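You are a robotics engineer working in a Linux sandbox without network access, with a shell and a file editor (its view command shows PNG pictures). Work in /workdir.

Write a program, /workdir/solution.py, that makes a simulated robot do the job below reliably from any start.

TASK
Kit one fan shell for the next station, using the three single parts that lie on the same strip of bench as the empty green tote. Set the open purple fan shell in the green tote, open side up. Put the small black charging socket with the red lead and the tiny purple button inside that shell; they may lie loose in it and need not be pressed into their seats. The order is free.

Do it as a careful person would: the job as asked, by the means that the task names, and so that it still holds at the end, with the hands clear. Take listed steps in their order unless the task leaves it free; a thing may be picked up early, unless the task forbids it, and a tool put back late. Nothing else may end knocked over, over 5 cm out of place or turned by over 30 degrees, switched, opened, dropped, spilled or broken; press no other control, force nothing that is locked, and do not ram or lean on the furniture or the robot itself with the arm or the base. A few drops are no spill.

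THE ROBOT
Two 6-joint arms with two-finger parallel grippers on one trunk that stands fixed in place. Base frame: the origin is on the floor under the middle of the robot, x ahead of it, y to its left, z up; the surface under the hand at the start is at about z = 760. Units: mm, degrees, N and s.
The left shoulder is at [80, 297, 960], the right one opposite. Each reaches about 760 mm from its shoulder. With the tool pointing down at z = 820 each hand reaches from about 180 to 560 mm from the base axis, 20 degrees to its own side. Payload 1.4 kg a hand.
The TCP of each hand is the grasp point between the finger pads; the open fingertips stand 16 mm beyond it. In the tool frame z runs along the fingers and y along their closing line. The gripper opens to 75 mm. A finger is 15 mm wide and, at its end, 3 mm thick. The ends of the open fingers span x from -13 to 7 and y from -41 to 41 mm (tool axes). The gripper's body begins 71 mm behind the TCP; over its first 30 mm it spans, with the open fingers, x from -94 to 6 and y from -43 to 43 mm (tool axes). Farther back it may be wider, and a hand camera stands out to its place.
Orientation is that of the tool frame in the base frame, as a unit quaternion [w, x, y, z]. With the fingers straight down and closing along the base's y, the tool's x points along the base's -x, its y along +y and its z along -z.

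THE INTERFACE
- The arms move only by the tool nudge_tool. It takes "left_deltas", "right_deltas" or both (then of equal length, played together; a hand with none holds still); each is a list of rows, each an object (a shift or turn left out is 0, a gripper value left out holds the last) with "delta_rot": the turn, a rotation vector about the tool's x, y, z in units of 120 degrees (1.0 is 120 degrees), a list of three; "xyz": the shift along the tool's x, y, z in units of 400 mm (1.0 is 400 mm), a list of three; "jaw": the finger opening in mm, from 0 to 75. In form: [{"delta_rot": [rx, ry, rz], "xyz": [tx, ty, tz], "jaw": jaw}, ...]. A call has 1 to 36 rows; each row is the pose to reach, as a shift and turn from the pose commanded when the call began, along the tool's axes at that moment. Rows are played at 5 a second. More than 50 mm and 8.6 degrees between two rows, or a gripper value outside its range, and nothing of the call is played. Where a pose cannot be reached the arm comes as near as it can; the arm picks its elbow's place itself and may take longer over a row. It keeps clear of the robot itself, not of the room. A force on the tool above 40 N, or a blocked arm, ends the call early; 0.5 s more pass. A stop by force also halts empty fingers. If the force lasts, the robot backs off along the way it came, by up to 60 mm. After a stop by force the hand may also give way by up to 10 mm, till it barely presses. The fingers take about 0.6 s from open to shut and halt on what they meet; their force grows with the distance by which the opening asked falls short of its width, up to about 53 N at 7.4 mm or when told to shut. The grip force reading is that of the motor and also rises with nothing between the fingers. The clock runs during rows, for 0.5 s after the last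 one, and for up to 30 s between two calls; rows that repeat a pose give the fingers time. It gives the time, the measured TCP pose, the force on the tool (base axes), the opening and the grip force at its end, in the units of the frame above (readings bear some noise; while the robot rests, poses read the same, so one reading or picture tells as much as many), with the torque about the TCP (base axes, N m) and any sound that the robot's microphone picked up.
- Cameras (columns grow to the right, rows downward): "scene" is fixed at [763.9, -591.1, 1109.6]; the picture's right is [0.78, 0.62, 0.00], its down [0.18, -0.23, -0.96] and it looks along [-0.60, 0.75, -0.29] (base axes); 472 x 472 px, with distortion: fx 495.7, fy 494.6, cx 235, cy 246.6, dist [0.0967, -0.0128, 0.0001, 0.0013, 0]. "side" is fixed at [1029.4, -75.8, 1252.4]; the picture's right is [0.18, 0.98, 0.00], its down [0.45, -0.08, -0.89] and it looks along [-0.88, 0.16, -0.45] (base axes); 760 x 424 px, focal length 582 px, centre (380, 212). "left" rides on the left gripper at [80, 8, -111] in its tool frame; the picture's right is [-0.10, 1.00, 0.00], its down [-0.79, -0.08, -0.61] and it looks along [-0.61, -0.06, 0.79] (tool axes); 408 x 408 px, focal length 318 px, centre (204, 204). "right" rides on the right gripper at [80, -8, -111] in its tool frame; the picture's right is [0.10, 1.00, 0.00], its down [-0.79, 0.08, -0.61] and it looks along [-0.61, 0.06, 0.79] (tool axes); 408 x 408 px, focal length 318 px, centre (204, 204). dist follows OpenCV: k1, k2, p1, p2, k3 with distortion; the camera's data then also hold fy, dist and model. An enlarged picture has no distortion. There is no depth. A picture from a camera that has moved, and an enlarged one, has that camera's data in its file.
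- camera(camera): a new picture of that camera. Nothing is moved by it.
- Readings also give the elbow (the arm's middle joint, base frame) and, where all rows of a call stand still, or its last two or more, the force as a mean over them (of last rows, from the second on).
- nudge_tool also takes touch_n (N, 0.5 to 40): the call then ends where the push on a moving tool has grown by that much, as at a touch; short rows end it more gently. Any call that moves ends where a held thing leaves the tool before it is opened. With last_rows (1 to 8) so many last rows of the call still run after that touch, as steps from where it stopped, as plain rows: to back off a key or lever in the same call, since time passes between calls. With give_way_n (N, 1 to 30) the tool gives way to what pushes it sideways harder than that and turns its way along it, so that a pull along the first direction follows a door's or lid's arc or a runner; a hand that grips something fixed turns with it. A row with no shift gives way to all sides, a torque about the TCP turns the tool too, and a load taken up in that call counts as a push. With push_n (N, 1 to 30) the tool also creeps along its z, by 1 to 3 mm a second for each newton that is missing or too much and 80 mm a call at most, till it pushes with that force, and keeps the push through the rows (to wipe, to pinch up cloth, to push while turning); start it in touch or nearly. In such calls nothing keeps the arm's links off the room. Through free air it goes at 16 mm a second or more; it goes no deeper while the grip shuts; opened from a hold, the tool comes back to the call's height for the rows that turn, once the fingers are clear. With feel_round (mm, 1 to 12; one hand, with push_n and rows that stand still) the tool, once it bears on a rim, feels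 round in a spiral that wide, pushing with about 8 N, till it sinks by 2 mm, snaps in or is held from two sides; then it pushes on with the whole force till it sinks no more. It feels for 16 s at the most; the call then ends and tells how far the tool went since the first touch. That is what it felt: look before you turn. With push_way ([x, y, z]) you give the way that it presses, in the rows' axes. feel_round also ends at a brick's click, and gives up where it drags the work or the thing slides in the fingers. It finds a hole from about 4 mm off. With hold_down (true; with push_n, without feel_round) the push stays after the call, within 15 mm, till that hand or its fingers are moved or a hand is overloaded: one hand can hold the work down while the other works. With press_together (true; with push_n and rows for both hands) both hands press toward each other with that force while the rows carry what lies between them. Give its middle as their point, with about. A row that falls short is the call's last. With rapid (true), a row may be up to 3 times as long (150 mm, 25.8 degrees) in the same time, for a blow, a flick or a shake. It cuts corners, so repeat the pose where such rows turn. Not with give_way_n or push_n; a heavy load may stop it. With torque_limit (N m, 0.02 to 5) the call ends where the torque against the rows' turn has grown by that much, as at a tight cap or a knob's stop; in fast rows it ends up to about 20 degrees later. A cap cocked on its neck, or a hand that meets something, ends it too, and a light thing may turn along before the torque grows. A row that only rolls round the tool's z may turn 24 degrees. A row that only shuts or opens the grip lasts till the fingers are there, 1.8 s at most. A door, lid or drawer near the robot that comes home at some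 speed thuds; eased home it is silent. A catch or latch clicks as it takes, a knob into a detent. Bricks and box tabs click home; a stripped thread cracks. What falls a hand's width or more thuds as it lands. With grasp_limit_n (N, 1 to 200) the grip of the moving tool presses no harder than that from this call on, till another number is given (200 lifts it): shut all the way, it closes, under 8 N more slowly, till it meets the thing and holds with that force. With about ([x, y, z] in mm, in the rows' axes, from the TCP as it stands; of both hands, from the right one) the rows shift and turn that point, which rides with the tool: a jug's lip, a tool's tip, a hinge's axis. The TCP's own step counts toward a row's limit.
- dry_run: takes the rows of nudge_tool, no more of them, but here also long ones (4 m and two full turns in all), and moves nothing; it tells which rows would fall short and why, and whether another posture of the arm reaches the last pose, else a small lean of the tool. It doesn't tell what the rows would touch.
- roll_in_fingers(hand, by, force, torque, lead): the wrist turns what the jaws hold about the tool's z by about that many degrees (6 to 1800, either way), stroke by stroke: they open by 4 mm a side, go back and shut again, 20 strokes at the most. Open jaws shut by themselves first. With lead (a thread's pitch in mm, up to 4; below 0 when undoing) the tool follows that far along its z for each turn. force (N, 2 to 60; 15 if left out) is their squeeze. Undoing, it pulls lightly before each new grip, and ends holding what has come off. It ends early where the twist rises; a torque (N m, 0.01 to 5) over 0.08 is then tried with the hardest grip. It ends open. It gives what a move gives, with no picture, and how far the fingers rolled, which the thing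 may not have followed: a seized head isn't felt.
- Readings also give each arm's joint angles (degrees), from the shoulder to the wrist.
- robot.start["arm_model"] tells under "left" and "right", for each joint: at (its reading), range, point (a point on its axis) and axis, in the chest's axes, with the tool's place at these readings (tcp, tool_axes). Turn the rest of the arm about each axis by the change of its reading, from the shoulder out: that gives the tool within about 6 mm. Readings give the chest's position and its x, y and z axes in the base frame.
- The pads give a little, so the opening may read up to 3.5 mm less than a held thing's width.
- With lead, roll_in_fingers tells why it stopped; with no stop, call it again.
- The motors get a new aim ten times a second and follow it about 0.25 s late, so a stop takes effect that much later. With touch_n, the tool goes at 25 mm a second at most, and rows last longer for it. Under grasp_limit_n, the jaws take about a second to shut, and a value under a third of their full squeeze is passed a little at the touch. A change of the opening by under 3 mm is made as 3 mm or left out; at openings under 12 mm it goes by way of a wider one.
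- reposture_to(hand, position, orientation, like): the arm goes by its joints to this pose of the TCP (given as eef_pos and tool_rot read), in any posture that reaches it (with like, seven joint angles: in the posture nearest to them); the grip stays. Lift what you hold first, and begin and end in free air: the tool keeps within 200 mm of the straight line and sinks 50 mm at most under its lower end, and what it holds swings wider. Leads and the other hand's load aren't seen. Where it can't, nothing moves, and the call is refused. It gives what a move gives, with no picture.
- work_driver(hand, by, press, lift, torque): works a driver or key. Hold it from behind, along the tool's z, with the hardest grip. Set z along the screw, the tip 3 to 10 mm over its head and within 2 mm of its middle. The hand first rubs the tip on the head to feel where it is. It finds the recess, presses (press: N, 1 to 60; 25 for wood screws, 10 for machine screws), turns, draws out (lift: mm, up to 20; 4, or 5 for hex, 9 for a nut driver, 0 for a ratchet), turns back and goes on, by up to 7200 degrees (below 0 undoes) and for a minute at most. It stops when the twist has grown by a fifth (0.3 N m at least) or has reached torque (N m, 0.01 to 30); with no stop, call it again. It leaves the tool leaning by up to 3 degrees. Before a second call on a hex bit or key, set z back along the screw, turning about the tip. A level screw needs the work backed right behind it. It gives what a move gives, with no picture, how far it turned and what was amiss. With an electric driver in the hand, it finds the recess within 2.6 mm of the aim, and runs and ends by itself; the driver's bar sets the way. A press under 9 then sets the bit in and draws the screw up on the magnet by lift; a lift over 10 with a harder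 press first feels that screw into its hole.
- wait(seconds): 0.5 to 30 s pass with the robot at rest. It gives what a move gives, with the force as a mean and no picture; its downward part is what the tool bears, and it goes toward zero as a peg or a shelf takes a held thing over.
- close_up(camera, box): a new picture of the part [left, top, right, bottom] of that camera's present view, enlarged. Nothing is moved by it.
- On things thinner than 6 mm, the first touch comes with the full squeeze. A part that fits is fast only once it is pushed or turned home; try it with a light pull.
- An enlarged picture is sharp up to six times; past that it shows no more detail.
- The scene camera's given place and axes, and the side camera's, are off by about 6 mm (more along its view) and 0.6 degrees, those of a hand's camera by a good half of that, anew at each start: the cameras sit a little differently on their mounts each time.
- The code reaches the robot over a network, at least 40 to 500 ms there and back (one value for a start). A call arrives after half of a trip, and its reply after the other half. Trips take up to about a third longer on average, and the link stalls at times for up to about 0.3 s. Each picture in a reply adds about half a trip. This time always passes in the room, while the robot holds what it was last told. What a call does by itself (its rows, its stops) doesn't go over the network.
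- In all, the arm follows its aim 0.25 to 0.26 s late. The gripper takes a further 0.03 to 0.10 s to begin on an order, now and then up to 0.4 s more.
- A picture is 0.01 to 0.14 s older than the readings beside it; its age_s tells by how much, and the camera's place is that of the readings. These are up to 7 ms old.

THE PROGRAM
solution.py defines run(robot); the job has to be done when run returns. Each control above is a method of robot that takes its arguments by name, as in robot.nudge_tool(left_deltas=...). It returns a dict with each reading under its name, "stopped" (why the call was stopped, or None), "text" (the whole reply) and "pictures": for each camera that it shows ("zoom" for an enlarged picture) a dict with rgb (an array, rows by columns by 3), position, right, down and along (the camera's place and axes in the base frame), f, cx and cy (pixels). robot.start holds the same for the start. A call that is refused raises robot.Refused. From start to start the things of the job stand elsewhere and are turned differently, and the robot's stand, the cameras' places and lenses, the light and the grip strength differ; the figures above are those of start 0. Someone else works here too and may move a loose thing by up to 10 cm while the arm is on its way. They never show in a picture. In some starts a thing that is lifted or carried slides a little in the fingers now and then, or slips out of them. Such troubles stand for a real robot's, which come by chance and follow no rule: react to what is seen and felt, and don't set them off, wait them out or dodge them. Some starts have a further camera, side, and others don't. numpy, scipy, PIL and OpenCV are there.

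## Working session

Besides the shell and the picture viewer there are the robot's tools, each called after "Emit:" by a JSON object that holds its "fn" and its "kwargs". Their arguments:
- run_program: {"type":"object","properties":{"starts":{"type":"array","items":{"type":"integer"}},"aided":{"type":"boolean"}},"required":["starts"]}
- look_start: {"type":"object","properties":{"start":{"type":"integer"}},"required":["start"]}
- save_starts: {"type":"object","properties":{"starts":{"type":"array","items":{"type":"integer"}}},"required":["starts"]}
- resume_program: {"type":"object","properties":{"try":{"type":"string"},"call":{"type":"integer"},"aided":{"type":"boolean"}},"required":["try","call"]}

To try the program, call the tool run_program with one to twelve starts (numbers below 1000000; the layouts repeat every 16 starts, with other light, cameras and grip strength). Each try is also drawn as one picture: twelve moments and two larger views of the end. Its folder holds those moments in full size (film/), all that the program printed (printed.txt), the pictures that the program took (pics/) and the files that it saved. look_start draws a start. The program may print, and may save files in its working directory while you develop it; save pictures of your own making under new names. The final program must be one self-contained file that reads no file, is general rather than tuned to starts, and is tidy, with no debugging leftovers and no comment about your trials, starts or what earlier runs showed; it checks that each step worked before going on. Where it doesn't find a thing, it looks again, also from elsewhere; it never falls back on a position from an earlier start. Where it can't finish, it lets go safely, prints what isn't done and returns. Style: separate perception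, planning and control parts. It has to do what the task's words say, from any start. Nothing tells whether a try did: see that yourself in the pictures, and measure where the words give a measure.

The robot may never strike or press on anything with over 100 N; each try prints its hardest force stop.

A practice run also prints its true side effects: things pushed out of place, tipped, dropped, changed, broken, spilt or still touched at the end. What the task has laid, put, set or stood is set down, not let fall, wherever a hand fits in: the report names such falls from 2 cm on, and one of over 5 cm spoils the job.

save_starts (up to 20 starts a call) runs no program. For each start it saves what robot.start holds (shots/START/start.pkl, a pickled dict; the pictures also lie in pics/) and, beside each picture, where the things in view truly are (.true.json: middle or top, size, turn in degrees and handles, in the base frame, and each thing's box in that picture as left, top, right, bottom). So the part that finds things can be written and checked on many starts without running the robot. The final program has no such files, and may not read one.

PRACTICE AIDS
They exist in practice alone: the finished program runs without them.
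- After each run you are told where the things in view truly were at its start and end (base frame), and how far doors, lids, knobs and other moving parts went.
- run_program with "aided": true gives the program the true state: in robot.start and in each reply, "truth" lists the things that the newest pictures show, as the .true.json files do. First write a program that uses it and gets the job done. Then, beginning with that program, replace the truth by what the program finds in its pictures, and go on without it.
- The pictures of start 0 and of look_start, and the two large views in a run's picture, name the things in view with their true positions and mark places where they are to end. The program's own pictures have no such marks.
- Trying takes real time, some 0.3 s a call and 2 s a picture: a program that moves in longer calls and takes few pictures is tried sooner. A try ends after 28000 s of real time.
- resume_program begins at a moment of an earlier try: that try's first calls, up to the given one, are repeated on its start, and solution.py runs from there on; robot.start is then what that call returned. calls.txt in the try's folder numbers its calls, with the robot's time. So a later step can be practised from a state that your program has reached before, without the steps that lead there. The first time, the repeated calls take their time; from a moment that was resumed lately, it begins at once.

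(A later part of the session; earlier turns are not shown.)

View /workdir/view/m_side.png

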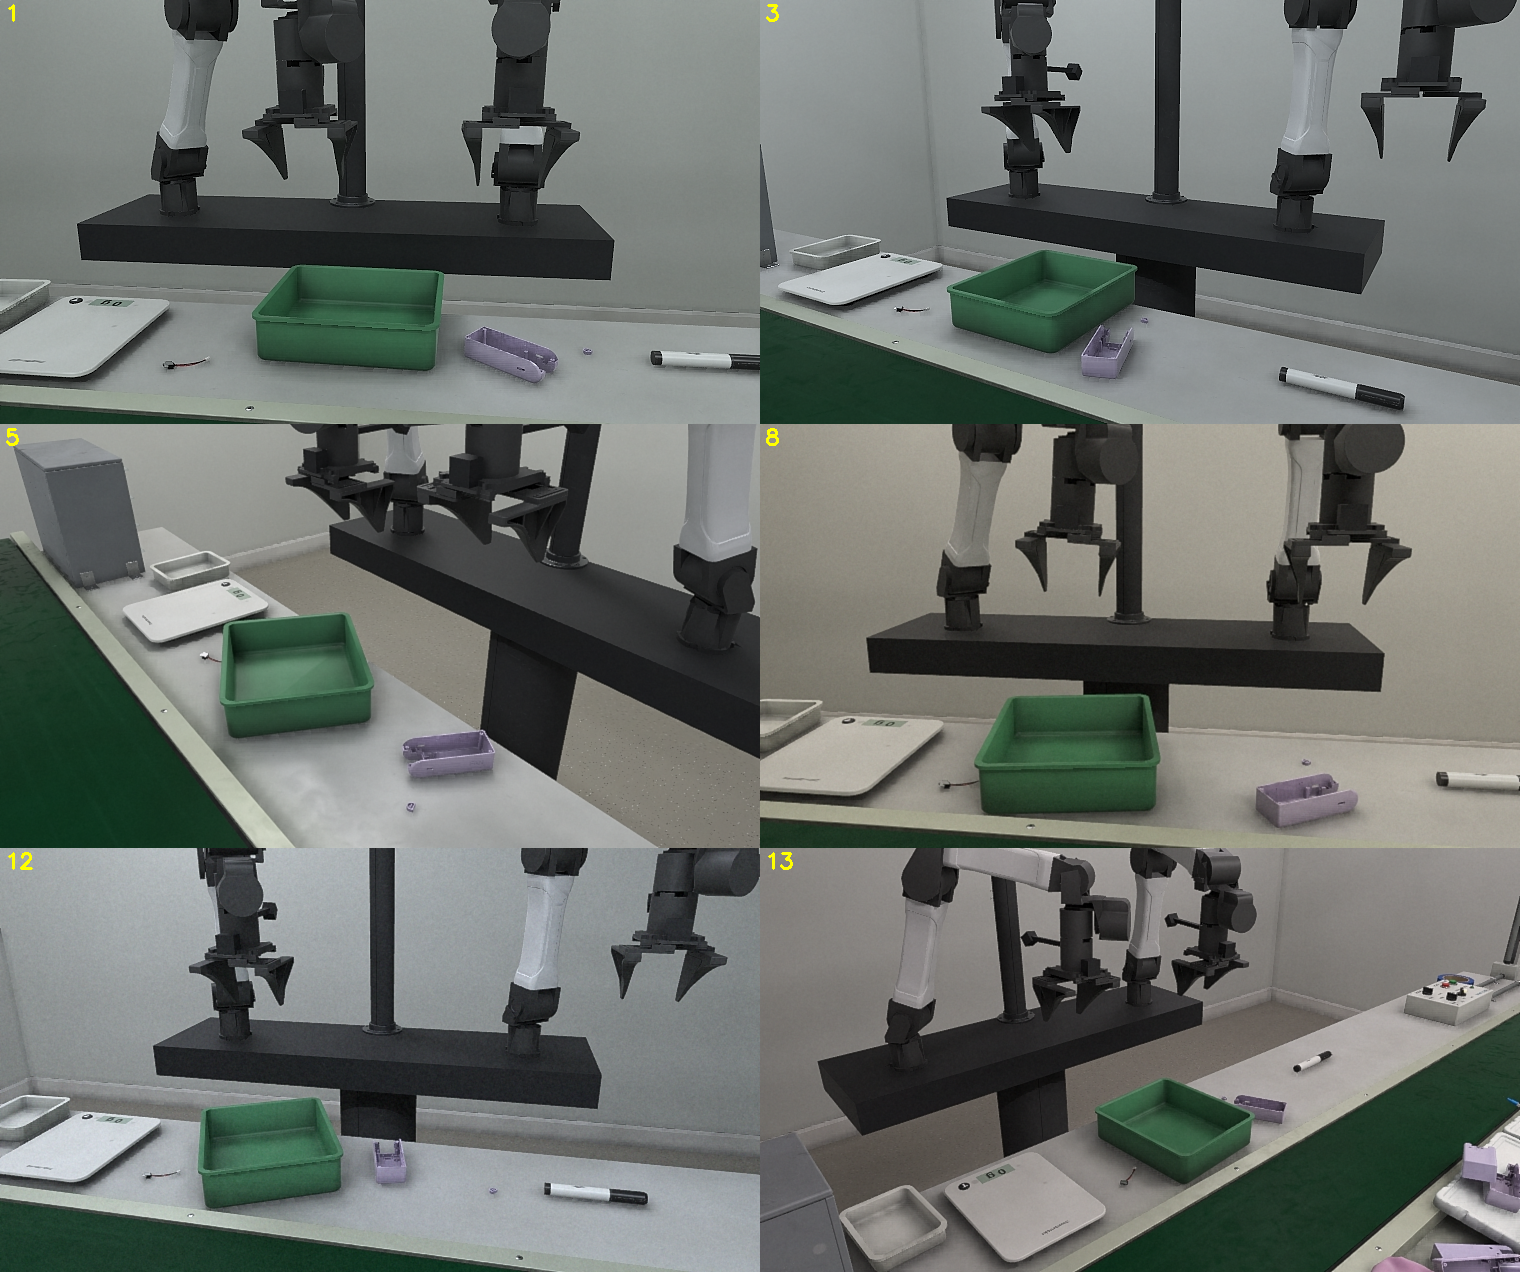

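View /workdir/view/m_right.png

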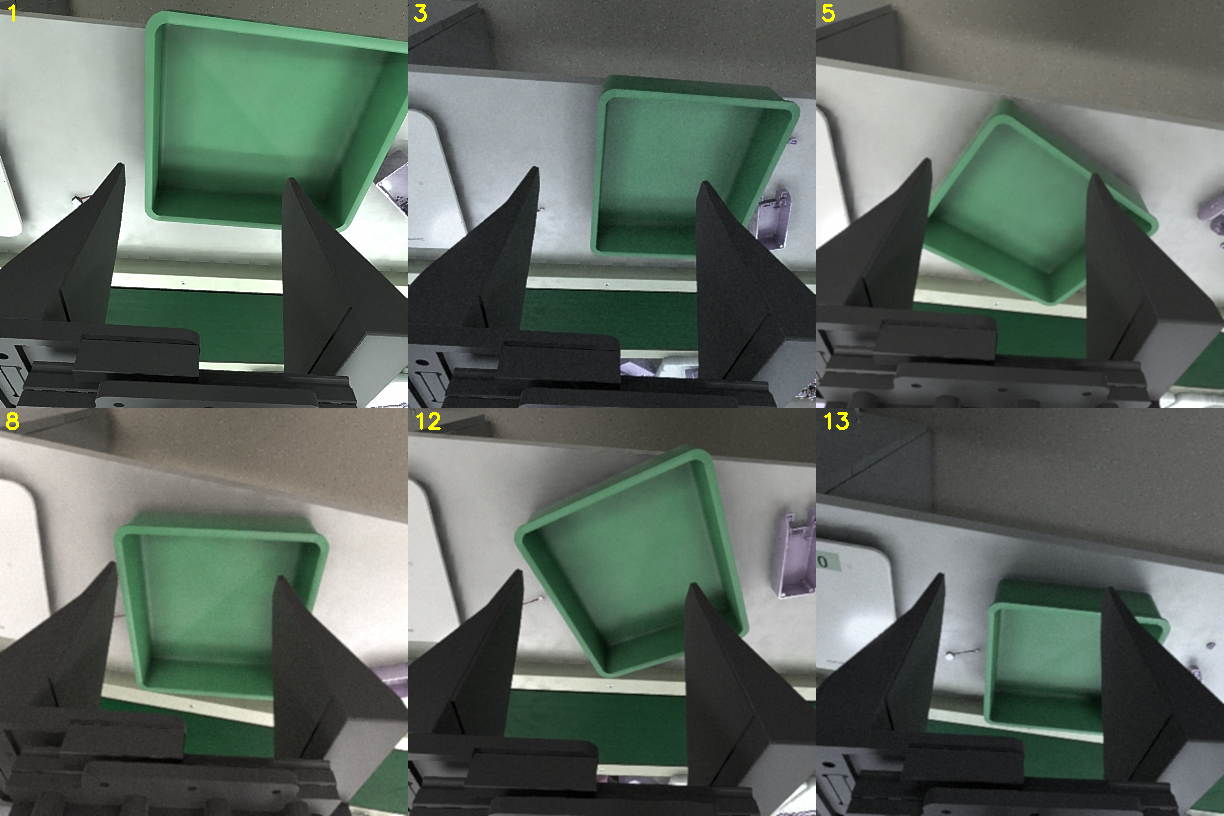

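View /workdir/view/m_left.png

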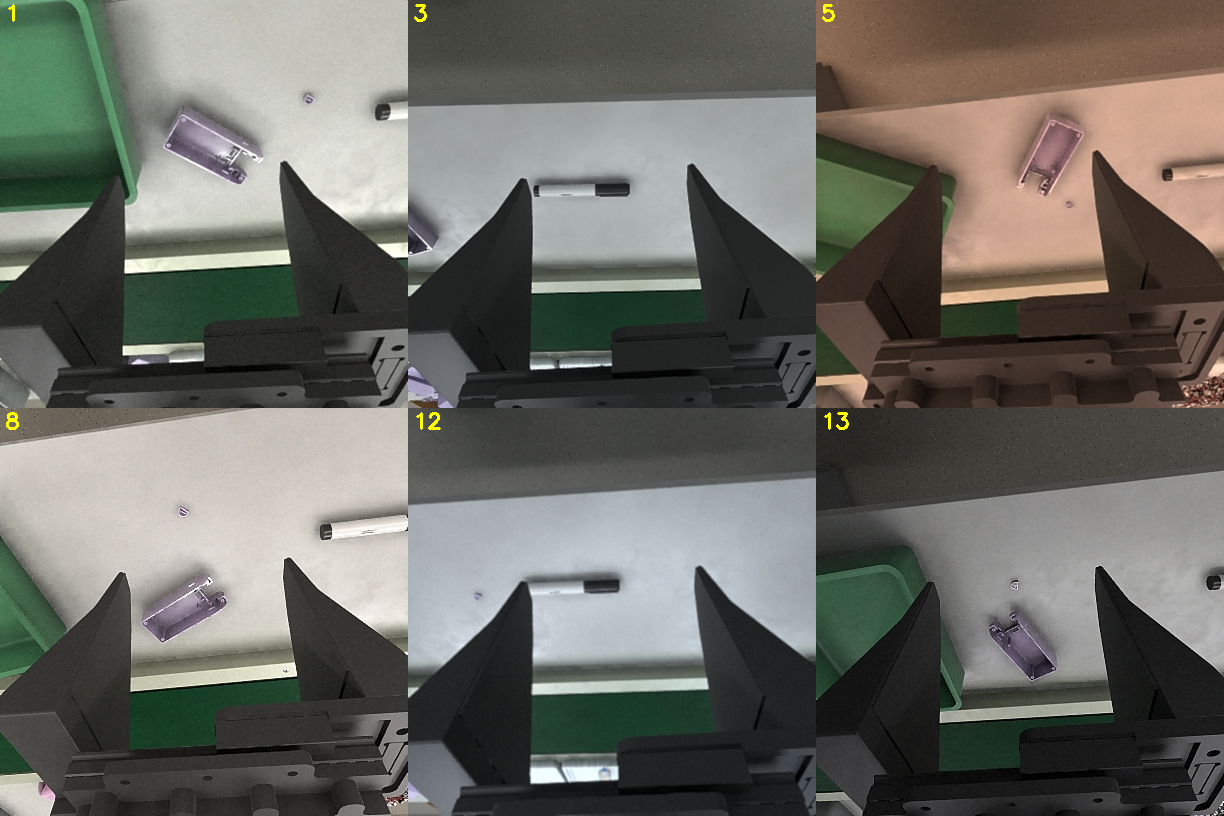

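View /workdir/view/m_scene.png

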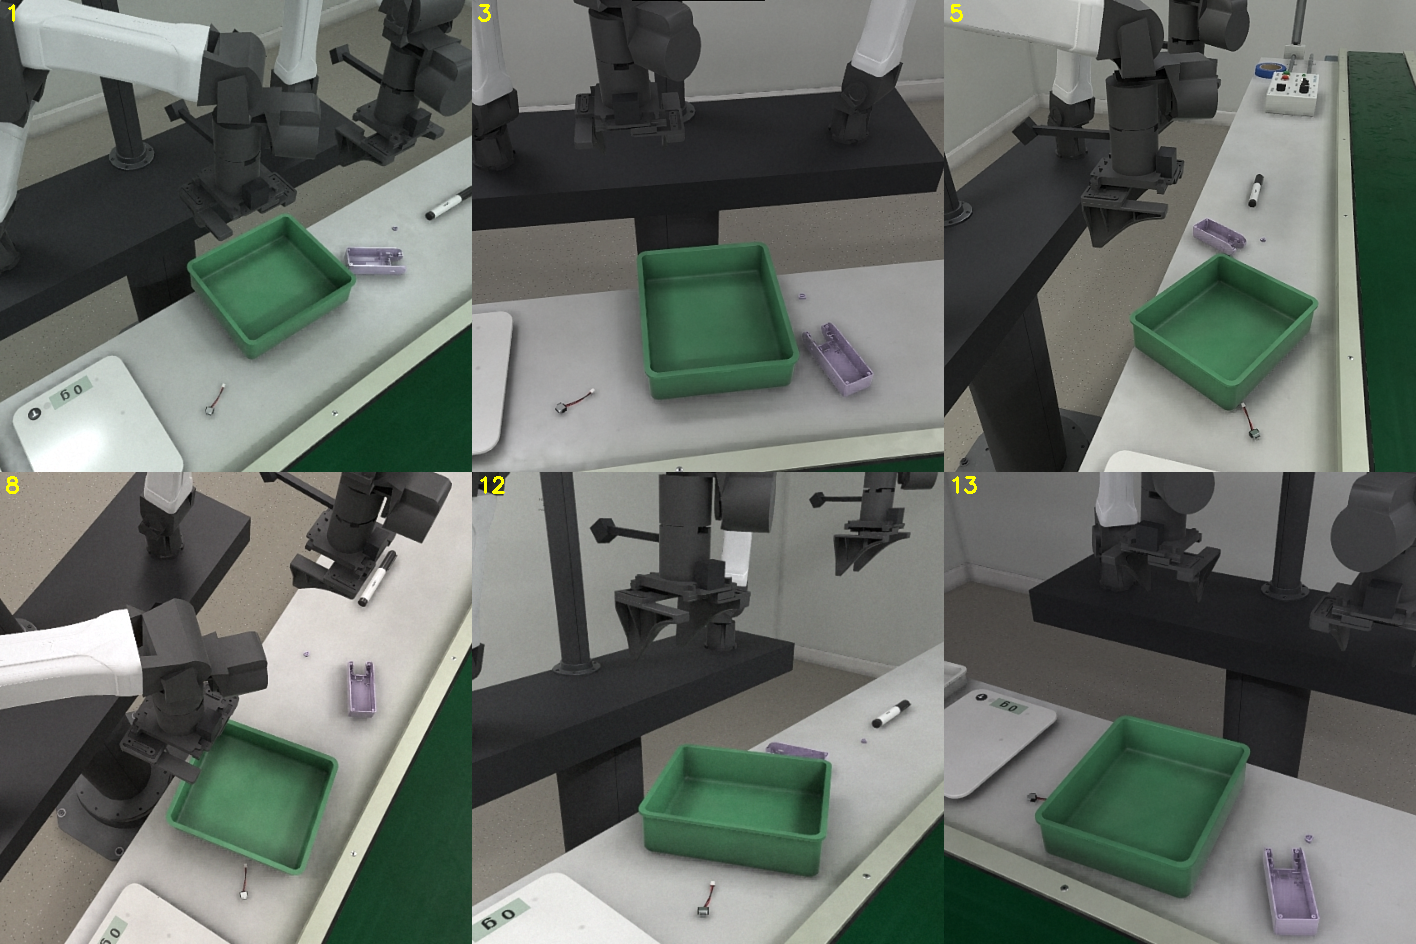

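```bash
cd /workdir; cat > dev/base.py <<'E'
import numpy as np, pickle, time
from scipy.spatial.transform import Rotation as Rot
def Rq(q): return Rot.from_quat([q[1],q[2],q[3],q[0]]).as_matrix()
DOWN=np.diag([-1.,1,-1])
def Rz(a): return Rot.from_euler('z',a,degrees=True).as_matrix()
def Ry(a): return Rot.from_euler('y',a,degrees=True).as_matrix()
LOG=[]
class Arm:
    def __init__(s,robot,side):
        s.r=robot;s.side=side;s.last=robot.start
        s.p=np.array(robot.start[side+'_eef_pos'],float);s.R=Rq(robot.start[side+'_tool_rot'])
    def go(s,p,R=None,jaw=None,step=35,hold=1,tag='',**kw):
        p=np.array(p,float);R=s.R if R is None else R
        d=s.R.T@(p-s.p);rv=Rot.from_matrix(s.R.T@R).as_rotvec(degrees=True)
        n=int(max(1,np.ceil(np.linalg.norm(d)/step),np.ceil(np.linalg.norm(rv)/7)))
        rows=[]
        for k in list(range(1,n+1))+[n]*hold:
            row={'xyz':list(d*k/n/400),'delta_rot':list(rv*k/n/120)}
            if jaw is not None: row['jaw']=jaw
            rows.append(row)
        t=time.time()
        o=s.r.nudge_tool(**{s.side+'_deltas':rows},**kw)
        s.p=p;s.R=R;s.last=o
        m=np.array(o[s.side+'_eef_pos']);e=Rot.from_matrix(Rq(o[s.side+'_tool_rot'])@R.T).as_rotvec(degrees=True)
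        print(tag,s.side,'t',o['clock'],'cmd',p.round(1),'err',(m-p).round(1),'rot',e.round(1),'F',o[s.side+'_contact_force'],'w',o[s.side+'_grip_width'],o['stopped'],list(o['pictures']),round(time.time()-t,1))
        LOG.append((tag,'go',s.side,p,R,o))
        return o
    def pic(s,cam=None,box=None,tag=''):
        cam=cam or s.side
        o=s.r.camera(camera=cam) if box is None else s.r.close_up(camera=cam,box=[int(b) for b in box])
        LOG.append((tag,'pic',cam,s.p,s.R,o))
        return o
def proj(c,P):
    d=np.array(P,float)-c['position'];z=d@c['along']
    return np.array([c['cx']+c['f']*(d@c['right'])/z,c['cy']+c['f']*(d@c['down'])/z]).T
def save(): pickle.dump(LOG,open('log.pkl','wb'))
def things(o):
    t=o['truth']; t=t['things'] if isinstance(t,dict) else t
    return {x['name']:x for x in t}
E
cat dev/base.py > solution.py; cat >> solution.py <<'E'
def run(robot):
  try:
    print(robot.start['truth'])
    T=things(robot.start)
    L=Arm(robot,'left');R=Arm(robot,'right')
    for cam in ('side','scene'):
        for A in (L,R):
            u=proj(robot.start['pictures'][cam],A.p+[20,0,40])
            o=A.pic(cam,[u[0]-70,u[1]-70,u[0]+70,u[1]+70],tag='fing')
    print(o['text']); print({k:v for k,v in o['pictures']['zoom'].items() if k!='rgb'},o['pictures']['zoom']['rgb'].shape, list(o))
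    for A,name,zs in ((L,'small button',(880,820)),(L,'fan shell',(880,830)),(R,'charging socket',(880,820))):
        c=np.array(T[name]['centre'])
        A.go([A.p[0],A.p[1],900],DOWN)
        for z in zs:
            o=A.go([c[0],c[1],z],DOWN,tag=name)
            if z==880 and name=='small button': print(o['text'])
            o=A.pic(tag=name)
            b=things(o)[name]['box'];u=np.array([b[0]+b[2],b[1]+b[3]])/2
            h={'small button':34,'fan shell':110,'charging socket':100}[name]
            u=np.clip(u,h,408-h)
            A.pic(box=[u[0]-h,u[1]-h,u[0]+h,u[1]+h],tag=name)
    print(o['text'], o['truth'])
    p=R.p.copy()+[0,0,40]
    for ax in range(3):
        for d in (0,1,2,3,4,6,8,6,4,3,2,1,0,-2,-4):
            q=p.copy();q[ax]+=d;R.go(q,tag='step',hold=0)
    for j in (40,20,0):
        R.go(p,jaw=j,hold=3);R.pic(tag='jaw')
  finally: save()
E
```

```text
(no output)
```

Emit:
{"fn": "run_program", "kwargs": {"starts": [0], "aided": true}}

```text
start 0: the program crashed; ended at 4 s after 7 calls; force stops 0; side effects: none; picture: runs/002_start0/film.png
truly, at the start (base frame, mm): fan shell middle [469.0, 280.0, 774.0], turned 49.0 degrees; passed tote middle [347.0, -3.0, 790.0], turned -68.0 degrees; charging socket middle [441.0, -196.0, 764.0], turned 130.0 degrees; small button middle [334.0, 260.0, 762.0], turned 175.0 degrees; marker pen middle [365.0, 450.0, 769.0], turned 90.0 degrees; socket lead middle [426.0, -167.0, 763.0], turned to -0.0 degrees (shut 0.0, open 105.0); kitchen scale middle [385.0, -350.0, 769.0], turned -90.0 degrees; kitchen scale tare button middle [299.0, -405.0, 779.0], slid to -0.0 (shut 0.0, open 2.0)
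truly, at the end (base frame, mm): fan shell middle [469.0, 280.0, 774.0], turned 49.0 degrees; passed tote middle [347.0, -3.0, 790.0], turned -68.0 degrees; charging socket middle [441.0, -196.0, 764.0], turned 130.0 degrees; small button middle [334.0, 260.0, 762.0], turned 175.0 degrees; marker pen middle [365.0, 450.0, 769.0], turned 90.0 degrees; socket lead middle [426.0, -167.0, 763.0], turned to -0.0 degrees (shut 0.0, open 105.0); kitchen scale middle [385.0, -350.0, 769.0], turned -90.0 degrees; kitchen scale tare button middle [299.0, -405.0, 779.0], slid to -0.0 (shut 0.0, open 2.0)
truly, parts that move: socket lead turns from 0 (shut) to 105 (open) degrees: -0 at the start, -0 to -0 on the way, -0 at the end; kitchen scale tare button slides from 0 (shut) to 2 (open) mm: -0 at the start, -0 to -0 on the way, -0 at the end
175.0, 'tilt': 0, 'foot_top_z': [760.0, 765.0]}, {'name': 'marker pen', 'centre': [365.0, 450.0, 769.0], 'size': [135.0, 20.0, 18.0], 'yaw': 90.0, 'tilt': 0, 'foot_top_z': [760.0, 778.0]}, {'name': 'socket lead', 'centre': [426.0, -167.0, 763.0], 'moves': 'turns', 'axis': [0.76, 0.65, 0.0], 'pivot': [437.0, -191.0, 763.0], 'now': -0.0, 'shut_open': [0.0, 105.0]}, {'name': 'kitchen scale', 'centre': [385.0, -350.0, 769.0], 'size': [170.0, 220.0, 18.0], 'yaw': -90.0, 'tilt': 0, 'foot_top_z': [760.0, 778.0]}, {'name': 'kitchen scale tare button', 'centre': [299.0, -405.0, 779.0], 'handles': [[299.0, -405.0, 781.0]], 'moves': 'slides', 'axis': [0.0, 0.0, -1.0], 'now': -0.0, 'shut_open': [0.0, 2.0]}]
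3.38 times; it has an f, cx and cy of its own
{'position': array([ 763.9, -591.1, 1109.6]), 'right': array([0.7809, 0.6247, 0.    ]), 'down': array([ 0.1816, -0.227 , -0.9568]), 'along': array([-0.5977,  0.7471, -0.2907]), 'f': 1675.7, 'cx': 279.7, 'cy': 586.8, 'age_s': 0.033} (472, 472, 3) ['stopped', 'text', '3.38 times; it has an f, cx and cy of its own', 'truth', 'pictures']
 left t 2.4 cmd [301.3 253.  900. ] err [0.  0.6 2.8] rot [-0.6 -0.6  0. ] F [0.7, 0.2, 1.3] w 75.0 None [] 1.4
small button left t 3.7 cmd [334. 260. 880.] err [-4.5 -1.3  0.2] rot [-0.3  0.   0. ] F [-3.6, -0.2, 0.1] w 75.0 None [] 1.1
clock: 3.7
left_eef_pos: [329.5, 258.7, 880.2]
left_tool_rot: [0.0, 0.0, 1.0, -0.003]
left_contact_force: [-3.6, -0.2, 0.1]
left_wrist_torque: [-0.01, 0.06, 0.02]
left_grip_width: 75.0
left_finger_force: 0.0
left_joint angles: [7.3, 13.8, 0.0, 112.3, 53.9, 89.6, 7.3]
left_elbow: [141.9, 288.8, 1216.1]
right_eef_pos: [272.0, -30.2, 1004.4]
right_tool_rot: [0.003, -0.002, 1.0, -0.001]
right_contact_force: [0.1, -0.3, -0.3]
right_wrist_torque: [0.01, -0.01, 0.02]
right_grip_width: 75.0
right_finger_force: 0.1
right_joint angles: [46.6, 22.9, 0.0, 71.4, 85.6, 90.3, 46.4]
right_elbow: [144.0, -211.0, 1203.0]
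left joints allow a turn about the tool's z of: [130.0, -110.0]
chest position: [-0.0, -0.1, 959.9]
chest axes: [[1.0, 0.0, 0.0], [0.0, 1.0, 0.0], [0.0, 0.0, 1.0]]
Traceback (most recent call last):
  File "solution.py", line 57, in run
    b=things(o)[name]['box'];u=np.array([b[0]+b[2],b[1]+b[3]])/2
      ~~~~~~~~~~~~~~~^^^^^^^
KeyError: 'box'
```

```bash
cd /workdir; python3 - <<'E'
s=open('solution.py').read()
s=s.replace("b=things(o)[name]['box'];u=np.array([b[0]+b[2],b[1]+b[3]])/2","u=proj(o['pictures'][A.side],c)")
s=s.replace("'small button':34","'small button':45").replace("print(robot.start['truth'])","").replace("print(o['text'], o['truth'])","print(o['text'])")
s=s.replace("finally: save()","finally: save(); print('.'*10)")
open('solution.py','w').write(s)
E
```

```text
(no output)
```

Emit:
{"fn": "run_program", "kwargs": {"starts": [0], "aided": true}}

```text
start 0: the program ran to its end; ended at 63 s after 76 calls; force stops 0; side effects: none; picture: runs/003_start0/film.png
truly, at the start (base frame, mm): fan shell middle [469.0, 280.0, 774.0], turned 49.0 degrees; passed tote middle [347.0, -3.0, 790.0], turned -68.0 degrees; charging socket middle [441.0, -196.0, 764.0], turned 130.0 degrees; small button middle [334.0, 260.0, 762.0], turned 175.0 degrees; marker pen middle [365.0, 450.0, 769.0], turned 90.0 degrees; socket lead middle [426.0, -167.0, 763.0], turned to -0.0 degrees (shut 0.0, open 105.0); kitchen scale middle [385.0, -350.0, 769.0], turned -90.0 degrees; kitchen scale tare button middle [299.0, -405.0, 779.0], slid to -0.0 (shut 0.0, open 2.0)
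truly, at the end (base frame, mm): fan shell middle [453.0, 344.0, 774.0], turned 44.0 degrees; passed tote middle [347.0, -3.0, 790.0], turned -68.0 degrees; charging socket middle [441.0, -196.0, 764.0], turned 130.0 degrees; small button middle [334.0, 260.0, 762.0], turned 175.0 degrees; socket lead middle [426.0, -167.0, 763.0], turned to -0.0 degrees (shut 0.0, open 105.0); kitchen scale middle [385.0, -350.0, 769.0], turned -90.0 degrees; marker pen middle [365.0, 450.0, 769.0], turned 90.0 degrees; kitchen scale tare button middle [299.0, -405.0, 779.0], slid to -0.0 (shut 0.0, open 2.0); counting dish middle [320.0, -522.0, 775.0], turned 93.0 degrees; pink cloth middle [869.0, -100.0, 779.0], its own corners [[875.0, -106.0, 761.0], [849.0, -81.0, 761.0], [856.0, -105.0, 761.0], [884.0, -113.0, 761.0]], 31% lying open
truly, parts that move: socket lead turns from 0 (shut) to 105 (open) degrees: -0 at the start, -0 to -0 on the way, -0 at the end; kitchen scale tare button slides from 0 (shut) to 2 (open) mm: -0 at the start, -0 to -0 on the way, -0 at the end
-0.3 -0.1  0. ] F [-0.5, 1.1, -0.5] w 75.0 None [] 0.9
step right t 43.0 cmd [ 441. -198.  860.] err [-0.5  1.1 -0.9] rot [-0.5  0.1  0. ] F [3.2, 2.4, -0.3] w 75.0 None [] 1.0
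step right t 43.9 cmd [ 441. -200.  860.] err [ 0.   2.  -0.9] rot [-0.5  0.1  0. ] F [5.4, 2.6, 0.9] w 75.0 None [] 1.7
step right t 44.8 cmd [ 441. -196.  860.] err [-0.7 -0.9 -1.1] rot [-0.5  0.2  0.1] F [-0.8, -0.1, -1.2] w 75.0 None [] 1.0
step right t 45.6 cmd [ 441. -196.  861.] err [-0.7 -0.9 -2. ] rot [-0.5  0.2  0.1] F [0.5, 0.4, -0.6] w 75.0 None [] 1.2
step right t 46.5 cmd [ 441. -196.  862.] err [-1.1 -1.  -2.8] rot [-0.5  0.3  0.1] F [0.4, 0.2, -0.9] w 75.0 None [] 0.8
step right t 47.4 cmd [ 441. -196.  863.] err [-1.  -1.  -3.8] rot [-0.5  0.3  0.1] F [-0.7, -0.4, -1.0] w 75.0 None [] 0.8
step right t 48.2 cmd [ 441. -196.  864.] err [-1.9 -1.6 -4.5] rot [-0.5  0.5  0.1] F [-2.1, -0.7, -2.4] w 75.0 None [] 1.0
step right t 49.1 cmd [ 441. -196.  866.] err [-2.  -1.6 -5.4] rot [-0.6  0.6  0.1] F [-1.3, 0.0, -1.6] w 75.0 None [] 1.5
step right t 50.0 cmd [ 441. -196.  868.] err [-1.4 -1.7 -5.6] rot [-0.6  0.6  0.1] F [-0.1, 0.9, -1.1] w 75.0 None [] 0.9
step right t 50.9 cmd [ 441. -196.  866.] err [-1.2 -1.6 -3.8] rot [-0.6  0.6  0.1] F [0.2, -0.7, -1.1] w 75.0 None [] 0.8
step right t 51.7 cmd [ 441. -196.  864.] err [-1.  -0.8 -1.9] rot [-0.5  0.5  0.1] F [-0.8, 0.5, -0.6] w 75.0 None [] 0.8
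step right t 52.6 cmd [ 441. -196.  863.] err [ 0.2 -0.8 -0.9] rot [-0.5  0.2  0.1] F [5.0, 1.5, 0.3] w 75.0 None [] 1.0
step right t 53.5 cmd [ 441. -196.  862.] err [ 0.2 -0.8  0. ] rot [-0.5  0.2  0.1] F [1.9, 0.0, 0.3] w 75.0 None [] 1.0
step right t 54.4 cmd [ 441. -196.  861.] err [ 0.7 -0.6  0.7] rot [-0.5  0.1  0.1] F [2.2, -0.1, 0.0] w 75.0 None [] 1.7
step right t 55.2 cmd [ 441. -196.  860.] err [ 1.1 -0.6  0.9] rot [-0.5 -0.1  0.1] F [2.1, 0.3, 1.0] w 75.0 None [] 1.0
step right t 56.1 cmd [ 441. -196.  858.] err [ 1.7 -0.6  2.4] rot [-0.5 -0.2  0.1] F [1.6, 0.0, 1.3] w 75.0 None [] 1.1
step right t 57.0 cmd [ 441. -196.  856.] err [ 0.8 -0.6  2.2] rot [-0.5 -0.1  0.1] F [1.1, -1.2, 1.5] w 75.0 None [] 1.0
 right t 58.4 cmd [ 441. -196.  860.] err [ 0.  -1.  -1.4] rot [-0.3  0.1  0.1] F [-1.4, 0.3, -0.2] w 39.9 None [] 1.9
 right t 60.4 cmd [ 441. -196.  860.] err [-0.9 -0.9 -1.4] rot [-0.2  0.3  0.1] F [-2.2, -1.1, -0.6] w 20.1 None [] 2.0
 right t 62.3 cmd [ 441. -196.  860.] err [-0.1 -0.6 -1.6] rot [-0.2  0.   0.1] F [2.0, 1.6, 0.2] w 0.0 None [] 1.3
..........
```

```bash
cd /workdir; ls runs/003_start0 runs/003_start0/pics | head -40 | tr '\n' ' '; grep -E "cmd" runs/003_start0/printed.txt | sed -E 's/ w .*//; s/ t [0-9.]+//' | head -40; cat > dev/util.py <<'E'
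import pickle,sys,numpy as np,cv2,glob
def sheet(ims,nc,path,labels=None,scale=1):
    ims=[np.ascontiguousarray(i[:,:,::-1]) if i.ndim==3 else cv2.cvtColor(i,cv2.COLOR_GRAY2BGR) for i in ims]
    if scale!=1: ims=[cv2.resize(i,None,fx=scale,fy=scale,interpolation=cv2.INTER_AREA if scale<1 else cv2.INTER_CUBIC) for i in ims]
    H=max(i.shape[0] for i in ims);W=max(i.shape[1] for i in ims)
    nr=(len(ims)+nc-1)//nc
    M=np.zeros((nr*H,nc*W,3),np.uint8)
    for k,im in enumerate(ims):
        im=im.copy()
        if labels: cv2.putText(im,str(labels[k]),(4,14),0,0.45,(0,255,255),1)
        r,c=divmod(k,nc); M[r*H:r*H+im.shape[0],c*W:c*W+im.shape[1]]=im
    cv2.imwrite(path,M)
E
python3 - <<'E'
import sys; sys.path.insert(0,'dev')
from util import *
L=pickle.load(open('runs/003_start0/log.pkl','rb'))
P=[(l[0],list(l[5]['pictures'].values())[0]) for l in L if l[1]=='pic']
sheet([p['rgb'] for t,p in P[:4]],4,'view/a.png',scale=0.8)
sheet([p['rgb'] for t,p in P[4:]],4,'view/b.png',[t for t,p in P[4:]])
E
```

```text
runs/003_start0: calls.txt film film.png log.pkl pics printed.txt solution.py  runs/003_start0/pics: 000_left.json 000_left.png 000_right.json 000_right.png 000_scene.json 000_scene.png 000_side.json 000_side.png 001_zoom.json 001_zoom.png 002_zoom.json 002_zoom.png 003_zoom.json 003_zoom.png 004_zoom.json 004_zoom.png 007_left.json 007_left.png 008_zoom.json 008_zoom.png 011_left.json 011_left.png 012_zoom.json 012_zoom.png 015_left.json 015_left.png 016_zoom.json 016_zoom.png 019_left.json 019_left.png  left cmd [301.3 253.  900. ] err [0.2 0.4 2.8] rot [-0.5 -0.6  0.1] F [0.8, 0.2, 0.9]
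small button left cmd [334. 260. 880.] err [-4.2 -1.   0.1] rot [-0.3  0.   0. ] F [-4.6, 0.2, -0.5]
small button left cmd [334. 260. 820.] err [ 3.2 -0.7  4.4] rot [-0.5 -0.7  0.1] F [0.0, -1.1, 1.3]
 left cmd [334. 260. 900.] err [-1.7 -0.6 -4.5] rot [-0.3  0.7 -0.1] F [0.2, 1.1, -2.4]
fan shell left cmd [469. 280. 880.] err [-0.6 -1.7  3. ] rot [-0.3 -0.7  0. ] F [-7.0, 0.7, -2.1]
fan shell left cmd [469. 280. 830.] err [2.7 0.6 7. ] rot [-0.3 -0.9  0.1] F [-2.0, -0.8, 2.0]
 right cmd [271.9 -30.2 900. ] err [-0.1  1.   4.8] rot [ 0.3 -0.6  0.1] F [-3.2, -2.5, 0.9]
charging socket right cmd [ 441. -196.  880.] err [-3.1 -0.6  1.5] rot [-0.3 -0.5 -0.2] F [-5.4, -0.1, -1.1]
charging socket right cmd [ 441. -196.  820.] err [ 0.2 -0.3  4.9] rot [-0.3 -0.7 -0.1] F [-0.4, 0.3, 1.2]
step right cmd [ 441. -196.  860.] err [-4.  -1.1 -9.4] rot [-0.7  1.1 -0.1] F [0.1, 0.5, -2.7]
step right cmd [ 442. -196.  860.] err [-3.2 -0.8 -7. ] rot [-0.7  0.9 -0.1] F [-3.7, -0.5, -2.1]
step right cmd [ 443. -196.  860.] err [-3.4 -0.7 -6. ] rot [-0.7  0.7  0. ] F [-0.9, 0.6, -1.5]
step right cmd [ 444. -196.  860.] err [-2.7 -0.6 -4.3] rot [-0.6  0.5  0. ] F [-3.9, -0.2, -1.3]
step right cmd [ 445. -196.  860.] err [-0.5  0.3 -1. ] rot [-0.5 -0.1  0. ] F [-6.1, -1.1, -1.4]
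step right cmd [ 447. -196.  860.] err [-0.4  0.2  1. ] rot [-0.3 -0.3  0. ] F [-9.3, -2.7, -0.4]
step right cmd [ 449. -196.  860.] err [-0.3  0.6  2.1] rot [-0.5 -0.5  0. ] F [-5.0, -0.3, -0.1]
step right cmd [ 447. -196.  860.] err [1.8 0.9 2.2] rot [-0.3 -0.5  0. ] F [3.4, -0.5, 1.7]
step right cmd [ 445. -196.  860.] err [1.3 0.3 0.5] rot [-0.5 -0.1  0. ] F [3.1, 1.4, 0.0]
step right cmd [ 444. -196.  860.] err [ 0.2 -0.2 -1.3] rot [-0.5  0.3  0. ] F [-0.8, -0.4, -0.3]
step right cmd [ 443. -196.  860.] err [-0.1  0.3 -2.2] rot [-0.6  0.3  0.1] F [7.5, 2.3, 0.0]
step right cmd [ 442. -196.  860.] err [-1.1 -1.7 -4.2] rot [-0.6  0.7  0. ] F [9.7, 2.5, -0.1]
step right cmd [ 441. -196.  860.] err [-0.4 -0.9 -4.4] rot [-0.6  0.7  0. ] F [3.8, 1.6, 0.3]
step right cmd [ 439. -196.  860.] err [-0.8 -1.4 -4.6] rot [-0.6  0.8  0. ] F [5.8, 2.2, 0.3]
step right cmd [ 437. -196.  860.] err [-0.6 -1.3 -5. ] rot [-0.6  0.8  0.1] F [6.0, 2.6, 0.7]
step right cmd [ 441. -196.  860.] err [-1.8 -1.4 -2.5] rot [-0.6  0.5  0. ] F [-7.9, -1.6, -2.6]
step right cmd [ 441. -195.  860.] err [-1.7 -1.6 -2.2] rot [-0.5  0.5  0.1] F [-2.9, -0.5, -1.0]
step right cmd [ 441. -194.  860.] err [-1.7 -2.5 -2.2] rot [-0.5  0.5  0.1] F [-3.6, -1.4, -0.7]
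step right cmd [ 441. -193.  860.] err [-1.8 -2.6 -2.1] rot [-0.5  0.3  0.2] F [-3.2, -1.2, 0.0]
step right cmd [ 441. -192.  860.] err [-1.1 -3.3 -1. ] rot [-0.5  0.2  0.2] F [-3.1, -2.1, -1.6]
step right cmd [ 441. -190.  860.] err [ 0.  -3.7 -0.5] rot [-0.5  0.   0.2] F [-4.9, -1.5, -0.6]
step right cmd [ 441. -188.  860.] err [ 0.  -3.8  0. ] rot [-0.5 -0.1  0.2] F [-1.2, -0.9, 0.4]
step right cmd [ 441. -190.  860.] err [ 0.  -2.2  0.2] rot [-0.5 -0.1  0.1] F [-1.8, -1.0, 0.3]
step right cmd [ 441. -192.  860.] err [ 0.2 -1.2  0. ] rot [-0.3 -0.1  0. ] F [-1.2, -0.6, -0.1]
step right cmd [ 441. -193.  860.] err [ 0.3 -0.7  0. ] rot [-0.3 -0.1  0. ] F [-1.4, 0.1, 0.1]
step right cmd [ 441. -194.  860.] err [0.4 0.  0. ] rot [-0.3 -0.1  0. ] F [1.0, 0.9, -0.4]
step right cmd [ 441. -195.  860.] err [ 0.3  1.  -0.1] rot [-0.3 -0.1  0. ] F [0.5, 0.9, 0.0]
step right cmd [ 441. -196.  860.] err [0.7 1.2 0.1] rot [-0.3 -0.1  0. ] F [-0.5, 1.1, -0.5]
step right cmd [ 441. -198.  860.] err [-0.5  1.1 -0.9] rot [-0.5  0.1  0. ] F [3.2, 2.4, -0.3]
step right cmd [ 441. -200.  860.] err [ 0.   2.  -0.9] rot [-0.5  0.1  0. ] F [5.4, 2.6, 0.9]
step right cmd [ 441. -196.  860.] err [-0.7 -0.9 -1.1] rot [-0.5  0.2  0.1] F [-0.8, -0.1, -1.2]
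```

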